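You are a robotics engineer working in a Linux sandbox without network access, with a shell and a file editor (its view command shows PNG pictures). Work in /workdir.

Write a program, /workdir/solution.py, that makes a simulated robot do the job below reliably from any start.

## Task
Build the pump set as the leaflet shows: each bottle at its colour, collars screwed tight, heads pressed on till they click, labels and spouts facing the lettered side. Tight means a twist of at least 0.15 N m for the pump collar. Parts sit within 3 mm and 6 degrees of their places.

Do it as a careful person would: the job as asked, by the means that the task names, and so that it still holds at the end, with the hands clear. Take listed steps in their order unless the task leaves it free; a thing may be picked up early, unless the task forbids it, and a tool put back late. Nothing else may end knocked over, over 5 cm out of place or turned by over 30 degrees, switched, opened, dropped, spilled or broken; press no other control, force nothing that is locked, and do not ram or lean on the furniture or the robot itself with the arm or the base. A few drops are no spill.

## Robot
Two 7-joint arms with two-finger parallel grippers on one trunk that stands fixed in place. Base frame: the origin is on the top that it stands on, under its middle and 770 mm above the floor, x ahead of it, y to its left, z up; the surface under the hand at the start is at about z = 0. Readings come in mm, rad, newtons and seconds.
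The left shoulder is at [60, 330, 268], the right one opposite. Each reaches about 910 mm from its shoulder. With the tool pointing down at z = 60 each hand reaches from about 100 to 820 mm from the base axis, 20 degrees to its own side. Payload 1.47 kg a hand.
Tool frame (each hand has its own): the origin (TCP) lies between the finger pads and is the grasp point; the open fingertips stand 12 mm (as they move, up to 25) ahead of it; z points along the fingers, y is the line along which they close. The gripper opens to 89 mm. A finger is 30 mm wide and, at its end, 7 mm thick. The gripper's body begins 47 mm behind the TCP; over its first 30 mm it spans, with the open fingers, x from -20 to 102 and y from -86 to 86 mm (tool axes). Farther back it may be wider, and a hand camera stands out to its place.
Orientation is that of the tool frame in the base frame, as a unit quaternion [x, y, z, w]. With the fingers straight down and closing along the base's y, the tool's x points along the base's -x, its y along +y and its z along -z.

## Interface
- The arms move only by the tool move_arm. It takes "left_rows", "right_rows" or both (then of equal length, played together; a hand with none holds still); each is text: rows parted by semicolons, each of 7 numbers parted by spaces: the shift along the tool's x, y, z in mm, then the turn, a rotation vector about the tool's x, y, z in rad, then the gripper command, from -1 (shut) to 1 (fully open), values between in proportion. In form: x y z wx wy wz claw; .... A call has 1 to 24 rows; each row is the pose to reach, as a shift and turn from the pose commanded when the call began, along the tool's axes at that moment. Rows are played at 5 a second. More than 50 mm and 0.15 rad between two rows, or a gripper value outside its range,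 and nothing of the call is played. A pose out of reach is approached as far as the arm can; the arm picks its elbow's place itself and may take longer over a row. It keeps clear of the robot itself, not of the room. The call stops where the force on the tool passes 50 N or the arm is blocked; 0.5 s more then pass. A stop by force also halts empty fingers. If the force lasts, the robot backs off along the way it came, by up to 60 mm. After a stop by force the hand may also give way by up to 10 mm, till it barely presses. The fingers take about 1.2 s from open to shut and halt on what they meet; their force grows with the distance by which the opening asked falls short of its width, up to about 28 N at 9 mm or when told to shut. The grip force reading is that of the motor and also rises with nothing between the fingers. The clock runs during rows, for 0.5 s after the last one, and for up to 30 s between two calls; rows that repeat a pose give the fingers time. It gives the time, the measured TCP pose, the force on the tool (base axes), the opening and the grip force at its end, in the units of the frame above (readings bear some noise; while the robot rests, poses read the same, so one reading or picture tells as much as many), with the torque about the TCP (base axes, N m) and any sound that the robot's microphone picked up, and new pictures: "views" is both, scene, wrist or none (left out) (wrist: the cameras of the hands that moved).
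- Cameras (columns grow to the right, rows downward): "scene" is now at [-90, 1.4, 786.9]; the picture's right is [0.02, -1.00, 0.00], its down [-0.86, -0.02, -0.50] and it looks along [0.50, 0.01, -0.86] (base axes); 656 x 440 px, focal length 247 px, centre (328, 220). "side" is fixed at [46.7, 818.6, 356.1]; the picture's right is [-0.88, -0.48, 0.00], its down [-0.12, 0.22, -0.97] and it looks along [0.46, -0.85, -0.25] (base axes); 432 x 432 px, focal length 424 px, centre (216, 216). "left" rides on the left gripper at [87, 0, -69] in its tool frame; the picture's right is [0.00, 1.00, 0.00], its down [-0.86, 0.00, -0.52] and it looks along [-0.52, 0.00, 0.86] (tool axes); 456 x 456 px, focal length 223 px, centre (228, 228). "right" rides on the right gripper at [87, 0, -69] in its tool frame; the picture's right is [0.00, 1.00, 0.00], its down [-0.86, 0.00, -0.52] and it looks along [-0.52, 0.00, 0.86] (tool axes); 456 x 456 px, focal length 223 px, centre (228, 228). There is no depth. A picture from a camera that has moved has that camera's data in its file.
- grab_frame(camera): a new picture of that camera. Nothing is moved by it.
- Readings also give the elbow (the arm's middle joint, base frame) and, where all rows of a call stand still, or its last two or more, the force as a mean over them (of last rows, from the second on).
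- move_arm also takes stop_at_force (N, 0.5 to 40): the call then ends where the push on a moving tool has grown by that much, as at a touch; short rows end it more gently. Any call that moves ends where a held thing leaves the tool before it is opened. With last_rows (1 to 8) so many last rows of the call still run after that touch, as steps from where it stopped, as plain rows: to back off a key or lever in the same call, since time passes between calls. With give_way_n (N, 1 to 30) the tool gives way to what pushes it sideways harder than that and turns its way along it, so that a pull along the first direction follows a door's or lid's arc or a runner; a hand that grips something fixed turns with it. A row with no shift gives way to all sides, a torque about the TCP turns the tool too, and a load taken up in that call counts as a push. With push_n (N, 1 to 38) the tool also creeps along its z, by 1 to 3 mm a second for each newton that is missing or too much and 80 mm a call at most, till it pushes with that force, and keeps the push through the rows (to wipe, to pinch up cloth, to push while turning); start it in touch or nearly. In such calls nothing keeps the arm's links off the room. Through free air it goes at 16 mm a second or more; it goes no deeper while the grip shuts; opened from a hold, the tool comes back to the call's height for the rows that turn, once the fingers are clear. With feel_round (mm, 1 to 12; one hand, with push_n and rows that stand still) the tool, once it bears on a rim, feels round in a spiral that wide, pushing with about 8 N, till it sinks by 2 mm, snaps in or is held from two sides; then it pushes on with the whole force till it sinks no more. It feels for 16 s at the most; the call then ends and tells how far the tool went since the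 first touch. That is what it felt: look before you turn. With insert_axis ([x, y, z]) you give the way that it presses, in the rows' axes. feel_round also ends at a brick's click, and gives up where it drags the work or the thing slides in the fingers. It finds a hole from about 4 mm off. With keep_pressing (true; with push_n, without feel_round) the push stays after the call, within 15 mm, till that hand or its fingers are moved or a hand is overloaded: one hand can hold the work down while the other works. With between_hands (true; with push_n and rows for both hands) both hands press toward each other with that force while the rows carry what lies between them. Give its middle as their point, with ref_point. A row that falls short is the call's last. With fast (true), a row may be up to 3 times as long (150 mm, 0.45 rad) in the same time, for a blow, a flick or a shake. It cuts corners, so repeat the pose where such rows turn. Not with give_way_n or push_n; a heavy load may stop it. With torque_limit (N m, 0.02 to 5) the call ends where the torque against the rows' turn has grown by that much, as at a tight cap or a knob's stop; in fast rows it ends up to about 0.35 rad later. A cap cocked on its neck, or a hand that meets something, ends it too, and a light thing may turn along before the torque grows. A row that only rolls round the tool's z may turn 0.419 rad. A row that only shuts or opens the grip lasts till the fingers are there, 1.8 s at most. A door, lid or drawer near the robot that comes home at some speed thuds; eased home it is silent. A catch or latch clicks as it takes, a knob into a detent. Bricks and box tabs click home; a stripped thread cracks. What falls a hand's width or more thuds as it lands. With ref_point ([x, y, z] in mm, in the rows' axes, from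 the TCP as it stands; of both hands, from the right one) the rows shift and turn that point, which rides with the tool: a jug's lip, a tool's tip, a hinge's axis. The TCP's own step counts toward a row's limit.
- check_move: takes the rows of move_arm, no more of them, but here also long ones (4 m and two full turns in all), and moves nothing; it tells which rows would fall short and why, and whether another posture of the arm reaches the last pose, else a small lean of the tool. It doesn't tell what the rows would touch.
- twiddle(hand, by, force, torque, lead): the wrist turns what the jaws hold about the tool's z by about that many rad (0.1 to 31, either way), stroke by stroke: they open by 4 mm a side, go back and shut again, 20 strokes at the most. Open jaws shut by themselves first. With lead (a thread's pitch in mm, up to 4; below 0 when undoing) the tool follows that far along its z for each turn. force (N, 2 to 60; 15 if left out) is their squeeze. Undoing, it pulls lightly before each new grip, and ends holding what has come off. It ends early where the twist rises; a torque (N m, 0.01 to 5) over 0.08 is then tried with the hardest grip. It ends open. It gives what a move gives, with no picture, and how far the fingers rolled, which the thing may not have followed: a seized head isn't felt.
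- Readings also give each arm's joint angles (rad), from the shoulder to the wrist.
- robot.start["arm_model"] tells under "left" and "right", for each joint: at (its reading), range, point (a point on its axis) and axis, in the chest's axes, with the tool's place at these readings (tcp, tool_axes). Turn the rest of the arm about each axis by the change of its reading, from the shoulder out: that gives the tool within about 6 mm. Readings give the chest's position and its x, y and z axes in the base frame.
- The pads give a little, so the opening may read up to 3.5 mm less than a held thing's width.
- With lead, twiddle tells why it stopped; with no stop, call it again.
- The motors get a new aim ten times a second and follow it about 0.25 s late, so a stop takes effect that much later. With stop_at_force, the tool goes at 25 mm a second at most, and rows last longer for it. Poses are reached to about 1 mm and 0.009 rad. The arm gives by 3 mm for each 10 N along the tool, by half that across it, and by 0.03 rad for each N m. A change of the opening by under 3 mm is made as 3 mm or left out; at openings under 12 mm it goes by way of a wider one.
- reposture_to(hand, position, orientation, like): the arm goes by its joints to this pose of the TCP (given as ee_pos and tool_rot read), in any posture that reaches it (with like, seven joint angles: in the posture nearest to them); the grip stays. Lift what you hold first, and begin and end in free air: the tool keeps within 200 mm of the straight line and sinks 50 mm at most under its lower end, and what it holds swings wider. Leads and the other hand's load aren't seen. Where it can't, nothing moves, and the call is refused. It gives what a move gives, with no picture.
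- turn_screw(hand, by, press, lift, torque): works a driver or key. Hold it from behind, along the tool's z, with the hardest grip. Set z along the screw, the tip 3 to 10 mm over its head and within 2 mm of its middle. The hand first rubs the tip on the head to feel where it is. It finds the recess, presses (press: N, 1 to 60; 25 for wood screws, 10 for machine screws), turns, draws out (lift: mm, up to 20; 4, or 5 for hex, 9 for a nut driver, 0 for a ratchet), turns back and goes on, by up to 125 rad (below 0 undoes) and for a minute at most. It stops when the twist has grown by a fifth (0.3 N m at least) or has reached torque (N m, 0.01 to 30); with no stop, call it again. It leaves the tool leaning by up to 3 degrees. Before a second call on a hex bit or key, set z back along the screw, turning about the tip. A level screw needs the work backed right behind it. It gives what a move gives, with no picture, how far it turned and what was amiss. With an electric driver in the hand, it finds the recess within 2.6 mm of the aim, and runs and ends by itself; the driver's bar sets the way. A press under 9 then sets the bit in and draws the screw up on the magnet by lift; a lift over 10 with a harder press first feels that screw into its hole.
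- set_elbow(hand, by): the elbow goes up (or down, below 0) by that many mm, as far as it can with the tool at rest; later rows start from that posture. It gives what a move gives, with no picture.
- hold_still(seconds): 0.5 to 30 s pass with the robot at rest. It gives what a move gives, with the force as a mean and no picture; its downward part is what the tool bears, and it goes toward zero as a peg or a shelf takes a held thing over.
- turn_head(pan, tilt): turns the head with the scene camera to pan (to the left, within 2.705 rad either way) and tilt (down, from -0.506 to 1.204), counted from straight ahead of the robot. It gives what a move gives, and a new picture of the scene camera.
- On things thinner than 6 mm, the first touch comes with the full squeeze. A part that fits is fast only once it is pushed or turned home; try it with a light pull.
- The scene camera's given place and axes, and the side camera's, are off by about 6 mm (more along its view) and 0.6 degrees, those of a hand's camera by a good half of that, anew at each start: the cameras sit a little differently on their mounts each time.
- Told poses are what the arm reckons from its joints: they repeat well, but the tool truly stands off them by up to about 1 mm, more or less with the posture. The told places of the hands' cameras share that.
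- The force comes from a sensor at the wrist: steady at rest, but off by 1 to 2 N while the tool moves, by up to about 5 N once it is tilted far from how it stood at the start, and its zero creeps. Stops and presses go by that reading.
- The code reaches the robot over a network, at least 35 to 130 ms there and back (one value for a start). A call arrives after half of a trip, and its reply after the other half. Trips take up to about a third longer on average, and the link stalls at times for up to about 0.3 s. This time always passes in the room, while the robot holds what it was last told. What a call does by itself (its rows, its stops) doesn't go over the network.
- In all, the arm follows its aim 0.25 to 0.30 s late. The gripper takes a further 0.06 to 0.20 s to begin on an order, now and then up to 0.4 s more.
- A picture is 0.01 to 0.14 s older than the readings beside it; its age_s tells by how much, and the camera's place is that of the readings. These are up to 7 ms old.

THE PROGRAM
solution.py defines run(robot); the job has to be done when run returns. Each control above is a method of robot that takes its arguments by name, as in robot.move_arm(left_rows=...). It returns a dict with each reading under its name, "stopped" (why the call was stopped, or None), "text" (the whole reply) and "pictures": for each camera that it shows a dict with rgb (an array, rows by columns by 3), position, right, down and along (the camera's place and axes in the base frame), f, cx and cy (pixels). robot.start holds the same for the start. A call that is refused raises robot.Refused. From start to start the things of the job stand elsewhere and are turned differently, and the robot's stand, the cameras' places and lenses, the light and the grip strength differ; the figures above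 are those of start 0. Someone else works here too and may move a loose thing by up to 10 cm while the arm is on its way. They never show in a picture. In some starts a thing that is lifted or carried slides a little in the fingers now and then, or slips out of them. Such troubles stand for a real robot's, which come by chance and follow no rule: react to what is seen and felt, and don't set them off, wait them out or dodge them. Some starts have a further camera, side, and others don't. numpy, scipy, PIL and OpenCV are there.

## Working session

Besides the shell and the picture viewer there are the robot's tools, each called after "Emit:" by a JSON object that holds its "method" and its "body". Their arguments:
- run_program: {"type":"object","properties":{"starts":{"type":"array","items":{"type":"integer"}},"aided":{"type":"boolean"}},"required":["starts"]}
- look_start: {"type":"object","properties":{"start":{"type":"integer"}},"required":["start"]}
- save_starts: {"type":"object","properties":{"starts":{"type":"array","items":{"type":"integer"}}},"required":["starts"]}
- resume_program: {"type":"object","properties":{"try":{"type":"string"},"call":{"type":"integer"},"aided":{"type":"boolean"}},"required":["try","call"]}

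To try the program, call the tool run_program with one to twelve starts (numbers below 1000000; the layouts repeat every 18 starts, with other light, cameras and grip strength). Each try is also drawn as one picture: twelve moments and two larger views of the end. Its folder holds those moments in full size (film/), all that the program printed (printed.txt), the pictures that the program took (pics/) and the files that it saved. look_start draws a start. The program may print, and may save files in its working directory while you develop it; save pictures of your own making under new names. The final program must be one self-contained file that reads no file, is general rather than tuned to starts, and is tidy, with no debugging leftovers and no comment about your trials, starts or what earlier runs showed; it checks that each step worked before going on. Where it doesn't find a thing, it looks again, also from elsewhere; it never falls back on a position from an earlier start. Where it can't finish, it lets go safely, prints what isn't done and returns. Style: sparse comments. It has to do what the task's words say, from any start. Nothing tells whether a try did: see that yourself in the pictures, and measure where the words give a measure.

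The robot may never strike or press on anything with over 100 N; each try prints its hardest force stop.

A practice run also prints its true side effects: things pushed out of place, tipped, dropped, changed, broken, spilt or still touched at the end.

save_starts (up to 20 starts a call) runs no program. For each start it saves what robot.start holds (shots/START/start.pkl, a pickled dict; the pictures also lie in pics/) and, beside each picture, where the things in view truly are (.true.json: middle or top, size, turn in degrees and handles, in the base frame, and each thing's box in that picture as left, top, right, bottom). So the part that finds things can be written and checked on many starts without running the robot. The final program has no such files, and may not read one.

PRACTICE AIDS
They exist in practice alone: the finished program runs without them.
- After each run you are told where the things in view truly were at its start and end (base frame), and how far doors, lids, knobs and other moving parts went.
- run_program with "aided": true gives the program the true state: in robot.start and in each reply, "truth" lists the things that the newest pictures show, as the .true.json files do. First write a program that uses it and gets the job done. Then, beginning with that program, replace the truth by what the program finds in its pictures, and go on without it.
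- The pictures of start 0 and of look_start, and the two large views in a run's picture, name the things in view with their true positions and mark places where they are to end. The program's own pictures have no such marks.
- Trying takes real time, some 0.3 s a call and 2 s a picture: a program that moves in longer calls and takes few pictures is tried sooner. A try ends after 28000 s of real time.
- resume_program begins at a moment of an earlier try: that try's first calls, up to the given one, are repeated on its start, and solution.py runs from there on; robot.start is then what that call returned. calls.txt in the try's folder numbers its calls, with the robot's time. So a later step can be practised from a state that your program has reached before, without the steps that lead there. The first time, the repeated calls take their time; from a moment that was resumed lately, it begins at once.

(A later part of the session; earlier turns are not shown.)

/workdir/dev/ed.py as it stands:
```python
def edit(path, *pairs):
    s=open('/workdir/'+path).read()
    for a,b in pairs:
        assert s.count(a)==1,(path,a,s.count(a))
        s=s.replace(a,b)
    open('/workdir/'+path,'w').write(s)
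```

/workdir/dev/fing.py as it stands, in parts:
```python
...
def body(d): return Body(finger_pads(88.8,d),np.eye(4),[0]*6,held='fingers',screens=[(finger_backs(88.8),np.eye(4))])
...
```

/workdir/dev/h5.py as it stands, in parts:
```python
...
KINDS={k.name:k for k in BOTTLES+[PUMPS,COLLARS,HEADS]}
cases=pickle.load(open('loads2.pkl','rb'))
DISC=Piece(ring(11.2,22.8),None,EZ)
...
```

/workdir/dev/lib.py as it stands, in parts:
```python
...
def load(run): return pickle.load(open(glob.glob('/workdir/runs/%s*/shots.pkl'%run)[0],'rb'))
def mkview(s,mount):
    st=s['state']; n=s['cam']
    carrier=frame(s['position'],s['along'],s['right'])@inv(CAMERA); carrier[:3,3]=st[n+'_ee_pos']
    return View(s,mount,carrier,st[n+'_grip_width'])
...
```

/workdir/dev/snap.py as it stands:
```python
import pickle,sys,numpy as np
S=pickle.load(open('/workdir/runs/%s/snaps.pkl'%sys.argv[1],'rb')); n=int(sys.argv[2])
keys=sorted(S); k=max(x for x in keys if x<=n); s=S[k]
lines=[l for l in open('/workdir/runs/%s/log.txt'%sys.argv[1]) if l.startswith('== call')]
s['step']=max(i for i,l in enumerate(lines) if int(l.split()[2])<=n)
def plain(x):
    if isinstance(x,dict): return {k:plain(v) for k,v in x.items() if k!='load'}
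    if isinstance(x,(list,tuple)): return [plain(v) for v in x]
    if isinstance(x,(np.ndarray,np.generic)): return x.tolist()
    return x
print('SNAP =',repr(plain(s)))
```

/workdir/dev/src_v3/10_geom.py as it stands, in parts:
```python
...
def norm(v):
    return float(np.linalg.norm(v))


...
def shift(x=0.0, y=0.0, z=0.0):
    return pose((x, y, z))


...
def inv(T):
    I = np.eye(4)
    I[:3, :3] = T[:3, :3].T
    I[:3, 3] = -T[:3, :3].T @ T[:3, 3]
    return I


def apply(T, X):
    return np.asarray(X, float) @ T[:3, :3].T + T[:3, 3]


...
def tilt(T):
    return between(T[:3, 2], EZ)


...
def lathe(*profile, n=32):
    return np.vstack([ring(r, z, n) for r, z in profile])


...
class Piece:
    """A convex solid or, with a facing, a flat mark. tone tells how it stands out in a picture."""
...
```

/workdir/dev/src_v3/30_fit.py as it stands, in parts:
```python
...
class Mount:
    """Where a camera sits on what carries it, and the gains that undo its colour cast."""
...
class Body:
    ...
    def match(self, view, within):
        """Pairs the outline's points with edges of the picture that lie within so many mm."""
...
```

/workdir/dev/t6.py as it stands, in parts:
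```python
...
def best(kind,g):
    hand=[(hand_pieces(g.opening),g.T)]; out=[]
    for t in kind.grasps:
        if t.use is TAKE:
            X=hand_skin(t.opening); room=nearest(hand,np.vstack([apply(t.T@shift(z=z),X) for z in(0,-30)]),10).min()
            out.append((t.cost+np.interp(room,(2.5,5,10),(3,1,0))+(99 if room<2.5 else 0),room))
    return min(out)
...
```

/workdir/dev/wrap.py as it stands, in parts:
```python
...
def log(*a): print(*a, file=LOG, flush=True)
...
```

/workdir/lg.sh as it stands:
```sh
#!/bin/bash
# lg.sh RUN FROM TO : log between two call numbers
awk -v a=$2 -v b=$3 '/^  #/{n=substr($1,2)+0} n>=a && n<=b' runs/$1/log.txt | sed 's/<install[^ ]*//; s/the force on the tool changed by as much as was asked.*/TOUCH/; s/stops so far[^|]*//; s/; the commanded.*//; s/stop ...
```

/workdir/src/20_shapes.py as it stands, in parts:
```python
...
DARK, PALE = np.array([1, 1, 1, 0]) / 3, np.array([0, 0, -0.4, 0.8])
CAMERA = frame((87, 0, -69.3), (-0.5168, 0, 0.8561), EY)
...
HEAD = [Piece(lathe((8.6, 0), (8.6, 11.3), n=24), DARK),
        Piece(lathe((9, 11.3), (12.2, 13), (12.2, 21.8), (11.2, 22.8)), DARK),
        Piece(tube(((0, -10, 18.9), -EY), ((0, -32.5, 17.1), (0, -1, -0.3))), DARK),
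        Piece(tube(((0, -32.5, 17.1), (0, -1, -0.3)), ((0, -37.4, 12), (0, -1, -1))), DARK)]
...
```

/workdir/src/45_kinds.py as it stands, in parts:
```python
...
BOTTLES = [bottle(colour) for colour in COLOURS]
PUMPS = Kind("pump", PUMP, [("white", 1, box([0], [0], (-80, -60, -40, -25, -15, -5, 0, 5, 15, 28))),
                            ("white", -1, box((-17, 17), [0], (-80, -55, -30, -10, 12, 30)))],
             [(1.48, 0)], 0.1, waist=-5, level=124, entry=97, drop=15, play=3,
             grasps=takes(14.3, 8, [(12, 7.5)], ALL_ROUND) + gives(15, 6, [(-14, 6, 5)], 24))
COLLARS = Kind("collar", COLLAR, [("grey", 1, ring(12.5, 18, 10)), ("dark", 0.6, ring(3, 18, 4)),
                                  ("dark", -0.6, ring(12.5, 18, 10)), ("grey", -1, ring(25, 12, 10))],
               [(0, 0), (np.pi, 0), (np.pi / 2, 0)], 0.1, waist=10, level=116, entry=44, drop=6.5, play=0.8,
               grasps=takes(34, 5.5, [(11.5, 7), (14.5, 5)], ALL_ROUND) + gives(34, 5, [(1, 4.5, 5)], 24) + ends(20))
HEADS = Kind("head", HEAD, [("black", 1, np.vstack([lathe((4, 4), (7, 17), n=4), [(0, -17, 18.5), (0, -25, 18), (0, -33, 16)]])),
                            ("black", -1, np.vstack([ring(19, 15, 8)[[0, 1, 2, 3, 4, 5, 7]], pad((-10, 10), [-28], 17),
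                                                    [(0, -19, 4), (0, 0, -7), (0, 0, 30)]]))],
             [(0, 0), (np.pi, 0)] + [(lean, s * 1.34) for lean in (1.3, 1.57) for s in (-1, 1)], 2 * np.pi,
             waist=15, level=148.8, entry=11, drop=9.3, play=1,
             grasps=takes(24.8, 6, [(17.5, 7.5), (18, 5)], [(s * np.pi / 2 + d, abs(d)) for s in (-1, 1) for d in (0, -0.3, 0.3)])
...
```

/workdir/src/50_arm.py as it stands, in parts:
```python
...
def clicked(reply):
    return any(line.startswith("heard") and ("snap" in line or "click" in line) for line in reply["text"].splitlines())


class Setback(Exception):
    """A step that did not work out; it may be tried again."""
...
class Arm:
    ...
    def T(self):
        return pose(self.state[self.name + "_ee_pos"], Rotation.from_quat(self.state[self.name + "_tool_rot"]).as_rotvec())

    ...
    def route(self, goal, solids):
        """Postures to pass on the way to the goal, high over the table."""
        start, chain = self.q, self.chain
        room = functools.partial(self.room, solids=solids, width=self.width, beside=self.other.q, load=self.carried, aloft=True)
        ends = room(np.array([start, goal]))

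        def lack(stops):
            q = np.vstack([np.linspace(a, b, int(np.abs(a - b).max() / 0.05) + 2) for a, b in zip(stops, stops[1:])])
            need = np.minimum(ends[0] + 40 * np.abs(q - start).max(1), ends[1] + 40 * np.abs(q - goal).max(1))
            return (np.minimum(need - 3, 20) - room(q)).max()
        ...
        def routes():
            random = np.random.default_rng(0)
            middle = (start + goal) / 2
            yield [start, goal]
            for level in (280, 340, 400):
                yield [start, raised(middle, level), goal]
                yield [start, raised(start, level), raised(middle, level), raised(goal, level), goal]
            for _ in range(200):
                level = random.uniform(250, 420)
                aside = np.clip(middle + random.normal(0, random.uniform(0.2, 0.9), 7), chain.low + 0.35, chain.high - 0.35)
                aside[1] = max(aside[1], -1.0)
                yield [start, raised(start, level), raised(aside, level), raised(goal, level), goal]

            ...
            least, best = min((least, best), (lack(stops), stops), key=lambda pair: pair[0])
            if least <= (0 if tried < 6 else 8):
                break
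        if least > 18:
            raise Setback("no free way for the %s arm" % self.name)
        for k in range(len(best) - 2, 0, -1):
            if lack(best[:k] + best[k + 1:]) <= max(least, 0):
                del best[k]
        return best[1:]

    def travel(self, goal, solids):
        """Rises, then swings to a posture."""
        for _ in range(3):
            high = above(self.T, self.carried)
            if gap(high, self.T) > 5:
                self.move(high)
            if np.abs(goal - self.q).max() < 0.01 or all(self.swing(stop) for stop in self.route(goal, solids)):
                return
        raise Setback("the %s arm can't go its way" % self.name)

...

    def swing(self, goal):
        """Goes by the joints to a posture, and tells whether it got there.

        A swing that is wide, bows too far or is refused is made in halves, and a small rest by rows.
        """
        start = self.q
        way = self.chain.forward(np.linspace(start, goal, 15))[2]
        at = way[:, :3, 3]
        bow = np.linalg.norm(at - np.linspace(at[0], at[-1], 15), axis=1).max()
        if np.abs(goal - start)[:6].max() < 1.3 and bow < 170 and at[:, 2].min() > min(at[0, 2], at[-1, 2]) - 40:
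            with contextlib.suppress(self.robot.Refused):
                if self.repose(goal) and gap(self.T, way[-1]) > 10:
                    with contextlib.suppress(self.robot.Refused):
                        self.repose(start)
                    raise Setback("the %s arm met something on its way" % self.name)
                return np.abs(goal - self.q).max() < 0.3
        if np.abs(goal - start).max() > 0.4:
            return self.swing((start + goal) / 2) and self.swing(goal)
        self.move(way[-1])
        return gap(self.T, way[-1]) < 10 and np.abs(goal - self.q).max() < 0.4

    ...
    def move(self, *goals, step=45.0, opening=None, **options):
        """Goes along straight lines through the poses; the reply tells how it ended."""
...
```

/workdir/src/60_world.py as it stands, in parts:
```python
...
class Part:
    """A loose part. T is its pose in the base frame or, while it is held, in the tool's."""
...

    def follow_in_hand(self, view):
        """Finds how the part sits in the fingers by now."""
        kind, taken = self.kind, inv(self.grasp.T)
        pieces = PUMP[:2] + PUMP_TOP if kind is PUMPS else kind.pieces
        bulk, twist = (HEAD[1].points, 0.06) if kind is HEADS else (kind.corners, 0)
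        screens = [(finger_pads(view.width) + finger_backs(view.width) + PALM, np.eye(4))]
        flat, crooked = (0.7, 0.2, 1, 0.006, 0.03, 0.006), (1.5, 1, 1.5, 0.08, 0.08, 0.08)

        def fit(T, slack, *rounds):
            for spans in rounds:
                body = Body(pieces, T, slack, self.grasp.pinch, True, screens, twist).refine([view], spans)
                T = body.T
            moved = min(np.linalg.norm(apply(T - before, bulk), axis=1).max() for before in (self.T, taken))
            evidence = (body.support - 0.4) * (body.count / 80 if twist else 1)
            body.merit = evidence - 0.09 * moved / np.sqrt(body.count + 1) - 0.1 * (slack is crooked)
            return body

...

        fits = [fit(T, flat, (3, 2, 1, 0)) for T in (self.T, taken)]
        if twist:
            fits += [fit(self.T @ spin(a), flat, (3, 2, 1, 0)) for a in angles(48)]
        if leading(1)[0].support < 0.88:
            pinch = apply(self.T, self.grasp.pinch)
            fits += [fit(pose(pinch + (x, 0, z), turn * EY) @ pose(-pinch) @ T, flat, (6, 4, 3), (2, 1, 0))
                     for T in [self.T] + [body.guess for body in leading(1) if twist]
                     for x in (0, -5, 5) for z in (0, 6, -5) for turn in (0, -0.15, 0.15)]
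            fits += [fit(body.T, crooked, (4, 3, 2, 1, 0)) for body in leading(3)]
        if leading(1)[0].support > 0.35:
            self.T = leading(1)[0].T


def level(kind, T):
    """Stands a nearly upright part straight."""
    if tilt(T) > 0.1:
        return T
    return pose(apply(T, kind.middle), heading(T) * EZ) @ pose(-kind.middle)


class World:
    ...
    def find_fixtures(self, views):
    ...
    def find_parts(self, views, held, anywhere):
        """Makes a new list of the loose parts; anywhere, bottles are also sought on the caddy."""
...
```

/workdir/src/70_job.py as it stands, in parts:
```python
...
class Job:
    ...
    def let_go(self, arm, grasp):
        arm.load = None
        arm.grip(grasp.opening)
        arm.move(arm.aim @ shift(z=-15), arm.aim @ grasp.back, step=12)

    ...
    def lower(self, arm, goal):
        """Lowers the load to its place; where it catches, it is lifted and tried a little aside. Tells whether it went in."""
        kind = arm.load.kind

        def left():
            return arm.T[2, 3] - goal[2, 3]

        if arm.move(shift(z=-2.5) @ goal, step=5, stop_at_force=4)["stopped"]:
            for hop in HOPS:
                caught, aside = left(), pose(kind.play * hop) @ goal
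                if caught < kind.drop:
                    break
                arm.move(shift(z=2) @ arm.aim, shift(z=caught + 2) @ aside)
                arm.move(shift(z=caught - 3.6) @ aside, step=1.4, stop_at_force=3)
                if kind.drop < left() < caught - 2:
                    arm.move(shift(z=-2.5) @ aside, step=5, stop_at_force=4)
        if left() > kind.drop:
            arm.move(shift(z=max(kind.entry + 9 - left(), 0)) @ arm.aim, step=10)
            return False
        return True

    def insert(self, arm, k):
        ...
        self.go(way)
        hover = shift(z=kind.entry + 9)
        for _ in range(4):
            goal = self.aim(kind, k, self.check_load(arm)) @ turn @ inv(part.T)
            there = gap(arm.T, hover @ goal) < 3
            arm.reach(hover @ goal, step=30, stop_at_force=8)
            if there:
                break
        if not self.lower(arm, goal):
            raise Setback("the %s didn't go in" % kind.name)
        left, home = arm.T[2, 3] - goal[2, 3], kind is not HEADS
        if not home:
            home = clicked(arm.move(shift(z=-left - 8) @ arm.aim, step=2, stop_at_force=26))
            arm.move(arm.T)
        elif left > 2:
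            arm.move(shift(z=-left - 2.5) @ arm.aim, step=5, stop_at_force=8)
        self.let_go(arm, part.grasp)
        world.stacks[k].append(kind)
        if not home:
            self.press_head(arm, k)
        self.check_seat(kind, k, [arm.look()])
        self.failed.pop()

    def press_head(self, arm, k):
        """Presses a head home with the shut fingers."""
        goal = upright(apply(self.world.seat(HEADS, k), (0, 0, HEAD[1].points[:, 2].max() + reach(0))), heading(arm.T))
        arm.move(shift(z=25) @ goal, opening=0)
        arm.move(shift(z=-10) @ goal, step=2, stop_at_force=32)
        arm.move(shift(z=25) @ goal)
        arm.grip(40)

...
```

```bash
cd /workdir/dev; export OMP_NUM_THREADS=1 OPENBLAS_NUM_THREADS=1; python3 - <<'EOF'
from ed import edit
edit('src/20_shapes.py',("        Piece(lathe((9, 11.3), (12.2, 13), (12.2, 21.8), (11.2, 22.8)), DARK),\n","        Piece(lathe((9, 11.3), (12.2, 13), (12.2, 21.8), (11.2, 22.8))),\n"))
EOF
cat > h6.py <<'EOF'
from lib import *
import inspect,textwrap
KINDS={k.name:k for k in BOTTLES+[PUMPS,COLLARS,HEADS]}
cases=pickle.load(open('loads2.pkl','rb'))
src=open('/workdir/src/60_world.py').read(); src=src[src.index('    def follow_in_hand'):src.index('def level(')]
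VAR={'base':[],
 'a':[('(0.7, 0.2, 1, 0.006','(0.3, 0.2, 2, 0.006')],
 'b':[('(0.7, 0.2, 1, 0.006','(0.3, 0.2, 2, 0.006'),('- 0.1 * (slack is crooked)','- 0.1 * (slack is crooked) - 0.025 * abs(apply(T - taken, self.grasp.pinch)[0])')],
 'c':[('(0.7, 0.2, 1, 0.006','(0.15, 0.2, 2, 0.006'),('- 0.1 * (slack is crooked)','- 0.1 * (slack is crooked) - 0.025 * abs(apply(T - taken, self.grasp.pinch)[0])')]}
for name in sys.argv[1].split(','):
    s=src
    for a,b in VAR[name]: assert a in s; s=s.replace(a,b)
    exec(textwrap.dedent(s)); Part.follow_in_hand=follow_in_hand; E={}; bad=[]
    for i,c in enumerate(cases):
        if c['run'][:3]=='017' or i%2: continue
        kind=KINDS[c['kind']]; g=kind.grasps[c['grasp']]; mt=Mount(CAMERA); mt.T=c['mount']; v=mkview(c['shot'],mt)
        if norm(c['true']-apply(inv(g.T),c['mid']))>18: continue
        p=Part(kind,inv(g.T),[],True); p.grasp=g; p.follow_in_hand(v)
        e=apply(p.T,c['mid'])-c['true']; E.setdefault(c['kind'][-6:],[]).append(e)
        if norm(e)>3: bad.append('%d%s%s'%(i,c['kind'][0],e.round(1)))
    for k,e in E.items(): e=np.array(e); print(name,k,len(e),e.mean(0).round(2),e.std(0).round(2),np.percentile(np.linalg.norm(e[:,:2],axis=1),(50,90,100)).round(1),np.percentile(abs(e[:,2]),(50,90,100)).round(1))
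    print(' '.join(bad),flush=True)
EOF
(timeout 570 python3 h6.py base,a > o1.txt &  timeout 570 python3 h6.py b,c > o2.txt; wait); cat o1.txt o2.txt
```

```text
base bottle 82 [ 0.66  0.   -0.53] [0.74 0.53 1.02] [0.9 1.6 2.4] [0.6 1.2 7.6]
base pump 81 [-0.17 -0.18  0.09] [0.7  0.56 0.82] [0.7 1.3 2.6] [0.4 1.3 3.1]
base collar 55 [-0.13 -0.22  0.25] [0.63 0.55 0.74] [0.6 1.3 2.3] [0.4 1.2 2.4]
base head 60 [-0.22 -0.08  0.26] [0.72 0.6  0.84] [0.8 1.4 2.3] [0.6 1.5 2.5]
290c[-0.4 -2.1  2.4] 402p[-2.6  0.5  3.1] 542o[ 0.8 -0.5 -2.9] 604t[ 2.3  0.4 -7.6]
a bottle 82 [ 0.64 -0.   -0.48] [0.86 0.53 1.11] [0.9 1.8 3.7] [0.4 1.3 8.7]
a pump 81 [-0.11 -0.18 -0.01] [0.62 0.56 0.56] [0.7 1.2 2. ] [0.3 0.9 1.7]
a collar 55 [-0.08 -0.22  0.22] [0.68 0.55 0.77] [0.7 1.4 2.2] [0.5 1.2 2.7]
a head 60 [-0.16 -0.04  0.28] [0.87 0.56 0.98] [0.8 1.6 2.7] [0.7 1.6 2.9]
162h[-2.7  0.1  2.9] 290c[-0.7 -2.1  2.7] 604t[ 3.7  0.1 -8.7]
b bottle 82 [ 0.5   0.   -0.52] [0.73 0.51 1.94] [0.8 1.6 2.4] [ 0.5  1.1 17. ]
b pump 81 [-0.11 -0.18 -0.01] [0.62 0.56 0.56] [0.7 1.2 2. ] [0.3 0.9 1.7]
b collar 55 [-0.07 -0.22  0.21] [0.68 0.55 0.76] [0.7 1.4 2.2] [0.5 1.2 2.7]
b head 60 [-0.1  -0.03  0.24] [0.81 0.57 0.93] [0.8 1.6 2.1] [0.7 1.5 2.3]
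290c[-0.7 -2.1  2.7] 604t[ -0.5   0.4 -17. ]
c bottle 82 [ 0.25 -0.01 -0.16] [0.65 0.53 0.93] [0.7 1.3 2.2] [0.5 0.9 6.7]
c pump 81 [-0.14 -0.19  0.04] [0.63 0.56 0.55] [0.8 1.2 2. ] [0.3 0.9 1.7]
c collar 55 [-0.06 -0.22  0.2 ] [0.75 0.55 0.79] [0.8 1.5 2.3] [0.5 1.2 2.8]
c head 60 [-0.07 -0.03  0.23] [0.82 0.57 0.96] [0.8 1.6 2.1] [0.7 1.6 2.5]
290c[-0.8 -2.1  2.8] 604t[ 1.   0.5 -6.7]
```

```bash
cd /workdir; ./lg.sh 032_start60 419 458 190 | grep TOUCH | sed 's/.*p\[//; s/\] w/ /; s/{.*//' | tr '\n' ';' ; echo; grep -h "on_seat collar 2" runs/032_start60/log.txt | sed -n '5,16p' | cut -c1-60; python3 - <<'EOF'
import glob,re
for kind in ('head','collar'):
  out=[]
  for f in sorted(glob.glob('/workdir/runs/0[23][234]_*/log.txt')):
    last=None; seq=[]
    for l in open(f):
        m=re.match(r' load (\w+) slid .*?\] \[.*?\] \[(.*?)\] err \[(.*?)\]',l)
        if m: last=(m[1],float(m[2].split()[2]),float(m[3].split()[2])); seq=[]; z0=zprev; continue
        m=re.match(r'  #\d+ \[.*?\] . move (\S+) p\[(.*?)\]',l)
        if m:
            z=float(m[2].split(',')[2]); zprev=z
            if last and last[0]==kind and m[1].startswith('lower') and 'stopped' in l: seq.append(round(z-z0+last[1]-last[2]-(160.2 if kind=='head' else 126),1))
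            if last and last[0]==kind and m[1].startswith('grip<let_go<insert'): out.append('%s'%seq[:5]); last=None
  print(kind,' '.join(out))
EOF
```

```text
373.9, -59.9, 194.5 23.9 F[0, 0, 0] ;374.0, -59.6, 194.5 23.9 F[0, 0, 1] ;371.7, -60.1, 194.3 23.9 F[0, 0, 0] ;374.1, -59.1, 194.5 23.9 F[0, 0, 1] ;372.8, -61.6, 194.3 23.9 F[0, 0, 0] ;372.0, -58.9, 194.3 23.9 F[0, 0, 1] ;373.9, -61.1, 194.4 23.9 F[-1, 0, 1] ;375.5, -59.7, 194.7 23.9 F[-1, 0, 0] ;371.5, -58.6, 194.4 23.9 F[0, 0, 0] ;373.6, -62.1, 194.4 23.9 F[0, 0, 1] ;373.7, -58.2, 194.5 23.9 F[0, 0, 1] ;372.6, -61.7, 194.4 23.9 F[0, 0, 1] ;374.4, -59.0, 194.6 23.9 F[0, 0, 0] ;370.9, -60.4, 189.8 23.9 F[0, 0, -1] ;375.1, -60.6, 189.8 23.9 F[-1, 0, 1] ;372.1, -58.4, 189.6 23.9 F[-1, 0, 1] ;373.0, -62.0, 189.9 23.9 F[-1, 0, 0] ;374.6, -58.4, 190.5 23.9 F[-1, -1, 0] ;371.2, -60.9, 190.0 23.9 F[0, 0, 1] ;
 on_seat collar 2 sup 0.85 n 65 off [0.7 0.1 0. ] [372.3 -60
 on_seat collar 2 sup 0.86 n 70 off [0.7 0.1 0. ] [372.1 -60
 on_seat collar 2 sup 0.44 n 85 off [-0.1 -0.1 -0. ] [371.6 
 on_seat collar 2 sup 0.45 n 69 off [-0.1  0.2  0. ] [372.  
 on_seat collar 2 sup 0.26 n 73 off [0.2 0.  0. ] [371.9 -60
 on_seat collar 2 sup 0.52 n 88 off [-0.4  0.1  0. ] [371.3 
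 on_seat collar 2 sup 0.36 n 76 off [-0.3  0.3  0. ] [371.7 
 on_seat collar 2 sup 0.21 n 92 off [-0.1 -0.1  0. ] [372.2 
 on_seat collar 2 sup 0.15 n 101 off [ 0.1 -0.1  0. ] [372.4
head [8.7] [9.7, 7.4] [10.3] [8.2] [8.0] [10.4] [7.4] [7.4] [11.2] [7.2] [7.0] [10.0, 10.3] [7.9] [7.1] [8.5] [8.5] [7.9] [7.3] [11.3, 11.3, 11.3] [8.0] [7.3] [8.4] [8.2] [-0.8] [10.8, 8.2, 7.2] [7.1] [8.3] [8.0] [7.9] [7.9] [7.7] [8.1] [8.6] [7.5] [7.1] [7.2]
collar [] [7.7, 8.2] [0.1] [0.3] [7.6, 6.6, 6.7, 6.6, 4.6] [8.0, 7.7, 7.8, 7.8, 7.9] [7.4, 7.5] [6.8] [0.7] [0.1] [-0.6] [-0.8] [7.8] [0.5] [8.1, 8.2, 8.3, 8.2, 8.3] [0.4] [6.5] [1.0] [-0.3] [-0.2] [7.5, 7.8, 7.6, 7.8, 6.7] [-0.4] [0.3] [0.0] [-0.1] [-0.3] [7.3] [0.6] [0.4] [8.1, 7.6] [-0.5] [8.1, 8.3] [-0.4] [-0.1] [-0.4] [-0.1] [-0.4] [0.2] [0.4] [7.3, 7.2]
```

```bash
cd /workdir/dev; python3 - <<'EOF'
from ed import edit
edit('src/60_world.py',
('(0.7, 0.2, 1, 0.006','(0.3, 0.2, 2, 0.006'),
('''            body.merit = evidence - 0.09 * moved / np.sqrt(body.count + 1) - 0.1 * (slack is crooked)
''','''            sideways = abs(apply(T - taken, self.grasp.pinch)[0])
            body.merit = evidence - 0.09 * moved / np.sqrt(body.count + 1) - 0.015 * sideways - 0.1 * (slack is crooked)
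'''),
('for z in (0, 6, -5) for turn','for z in (0, 6, 13, -5) for turn'))
edit('src/50_arm.py',
('''        return best[1:]
''','''        return zip(best, best[1:])
'''),
('''all(self.swing(stop) for stop in self.route(goal, solids))''','''all(self.swing(*leg) for leg in self.route(goal, solids))'''),
('''"""Postures to pass on the way to the goal, high over the table."""''','''"""The legs, from posture to posture, of a way to the goal that stays high over the table."""'''),
('''    def swing(self, goal):
        """Goes by the joints to a posture, and tells whether it got there.
''','''    def swing(self, start, goal):
        """Goes by the joints from one posture to another, and tells whether it got there.
'''),
('''        """
        start = self.q
        way =''','''        """
        way ='''),
('''            return self.swing((start + goal) / 2) and self.swing(goal)
''','''            middle = (start + goal) / 2
            return self.swing(start, middle) and self.swing(middle, goal)
'''),
('''< 10 and np.abs(goal - self.q).max() < 0.4''','''< 10 and np.abs(goal - self.q).max() < 0.7'''))
edit('src/70_job.py',
('''                if kind.drop < left() < caught - 2:
                    arm.move(shift(z=-2.5) @ aside, step=5, stop_at_force=4)
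        if left() > kind.drop:
            arm.move(shift(z=max(kind.entry + 9 - left(), 0)) @ arm.aim, step=10)
            return False
        return True
''','''                if left() < caught - 2:
                    arm.move(shift(z=-2.5) @ aside, step=5, stop_at_force=4)
                    if caught < kind.drop + 7:
                        return True
        return left() < kind.drop
'''),
('''        if not self.lower(arm, goal):
            raise Setback("the %s didn't go in" % kind.name)
        left, home = arm.T[2, 3] - goal[2, 3], kind is not HEADS
        if not home:
            home = clicked(arm.move(shift(z=-left - 8) @ arm.aim, step=2, stop_at_force=26))
            arm.move(arm.T)
        elif left > 2:
            arm.move(shift(z=-left - 2.5) @ arm.aim, step=5, stop_at_force=8)
        self.let_go(arm, part.grasp)
        world.stacks[k].append(kind)
        if not home:
            self.press_head(arm, k)
''','''        lodged, click = self.lower(arm, goal), False
        left = arm.T[2, 3] - goal[2, 3]
        if kind is HEADS and left < kind.entry + 6:
            click = clicked(arm.move(shift(z=-left - 8) @ arm.aim, step=2, stop_at_force=26))
            arm.move(arm.T)
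        elif lodged and left > 2:
            arm.move(shift(z=-left - 2.5) @ arm.aim, step=5, stop_at_force=8)
        if not (lodged or click):
            arm.move(shift(z=kind.entry + 9 - min(left, kind.entry)) @ arm.aim, step=10)
            raise Setback("the %s didn't go in" % kind.name)
        self.let_go(arm, part.grasp)
        world.stacks[k].append(kind)
        if kind is HEADS and not click:
            self.press_head(arm, k)
'''))
EOF
cat > reg.py <<'EOF'
# regression of first survey on stored runs
from lib import *
KINDS={k.name:k for k in BOTTLES+[PUMPS,COLLARS,HEADS]}
NAMES={'pump':'dip tube pump','collar':'pump collar','head':'pump head'}
runs=sorted(sum([glob.glob('/workdir/runs/%s_*/snaps.pkl'%p) for p in sys.argv[2].split(',')],[]))[int(sys.argv[1])::2]
for run in runs:
    run=run[:-10]; SN=pickle.load(open(run+'/snaps.pkl','rb')); S=pickle.load(open(run+'/shots.pkl','rb')); keys=sorted(SN)
    if len(keys)<2: continue
    sn=SN[keys[1]]; M={}
    for n,a in sn['arms'].items(): M[n]=Mount(CAMERA); M[n].T,M[n].gains=a['mount'],a['gains']
    shots=list(itertools.takewhile(lambda s:'survey' in s['tag'],S)); views=[mkview(s,M[s['cam']]) for s in shots]
    truth={(t['name'],tuple(t['centre'])):t for s in shots for t in (s['truth'] or [])}.values()
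    w=World(); t0=time.time(); w.find_fixtures(views); w.caddy=sn['caddy']; w.find_parts(views,[],len(sys.argv)>3); out=[]
    for p in w.loose:
        k=p.kind; c=apply(p.T,(k.points.min(0)+k.points.max(0))/2)
        same=[t for t in truth if t['name']==NAMES.get(k.name,k.tint+' pump bottle')]
        if not same: continue
        t=min(same,key=lambda t:norm(c-t['centre'])); e=norm(c-t['centre']); dt=np.degrees(tilt(p.T))-t['tilt']
        if e>(3.5 if p.sure else 10) or (p.sure and abs(dt)>8): out.append('%s%s e%.0f dt%.0f'%(k.name,'!' if p.sure else '',e,dt))
    print(run.split('/')[-1],len(w.loose),'unsure',sum(not p.sure for p in w.loose),'%.0fs'%(time.time()-t0),out,flush=True)
EOF
export OMP_NUM_THREADS=1 OPENBLAS_NUM_THREADS=1; (timeout 570 python3 reg.py 0 023,024,032 > o1.txt &  timeout 570 python3 reg.py 1 023,024,032 > o2.txt; wait); sort o1.txt o2.txt
```

```text
023_start43 12 unsure 5 22s []
023_start44 12 unsure 2 21s []
023_start47 12 unsure 3 21s ['head! e4 dt0']
023_start48 12 unsure 1 21s []
023_start52 12 unsure 2 20s []
023_start53 12 unsure 4 20s []
024_start57 12 unsure 4 20s []
024_start60 12 unsure 2 20s []
024_start64 12 unsure 2 18s []
024_start67 12 unsure 1 17s []
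024_start68 12 unsure 5 20s []
024_start69 12 unsure 3 22s []
032_start60 12 unsure 2 20s []
032_start75 12 unsure 3 21s []
032_start78 12 unsure 2 19s []
032_start82 12 unsure 3 19s []
032_start85 12 unsure 5 22s []
032_start87 12 unsure 2 20s []
```

```bash
cd /workdir; ls; wc -l src/*; cat mk.sh; ls runs | tail -20
```

```text
dev
lg.sh
mk.sh
pics
runs
shots
solution.py
src
start0
  149 src/10_geom.py
   88 src/20_shapes.py
  213 src/30_fit.py
  194 src/40_find.py
  117 src/45_kinds.py
  340 src/50_arm.py
  203 src/60_world.py
  535 src/70_job.py
 1839 total
#!/bin/sh
# mk.sh [dev "faults" [RUN CALL]]
cd /workdir
if [ "$1" = dev ]; then { cat src/*.py; echo "FAULTS = dict($2)"; [ -n "$3" ] && python3 dev/snap.py $3 $4; cat dev/wrap.py; } > solution.py; else cat src/*.py > solution.py; fi
python3 -c "import ast;ast.parse(open('solution.py').read())" && wc -l solution.py
023_start53
024_start57
024_start60
024_start64
024_start67
024_start68
024_start69
025_start67
026_start67
027_start67
028_start67
029_start67
030_start67
031_start69
032_start60
032_start75
032_start78
032_start82
032_start85
032_start87
```

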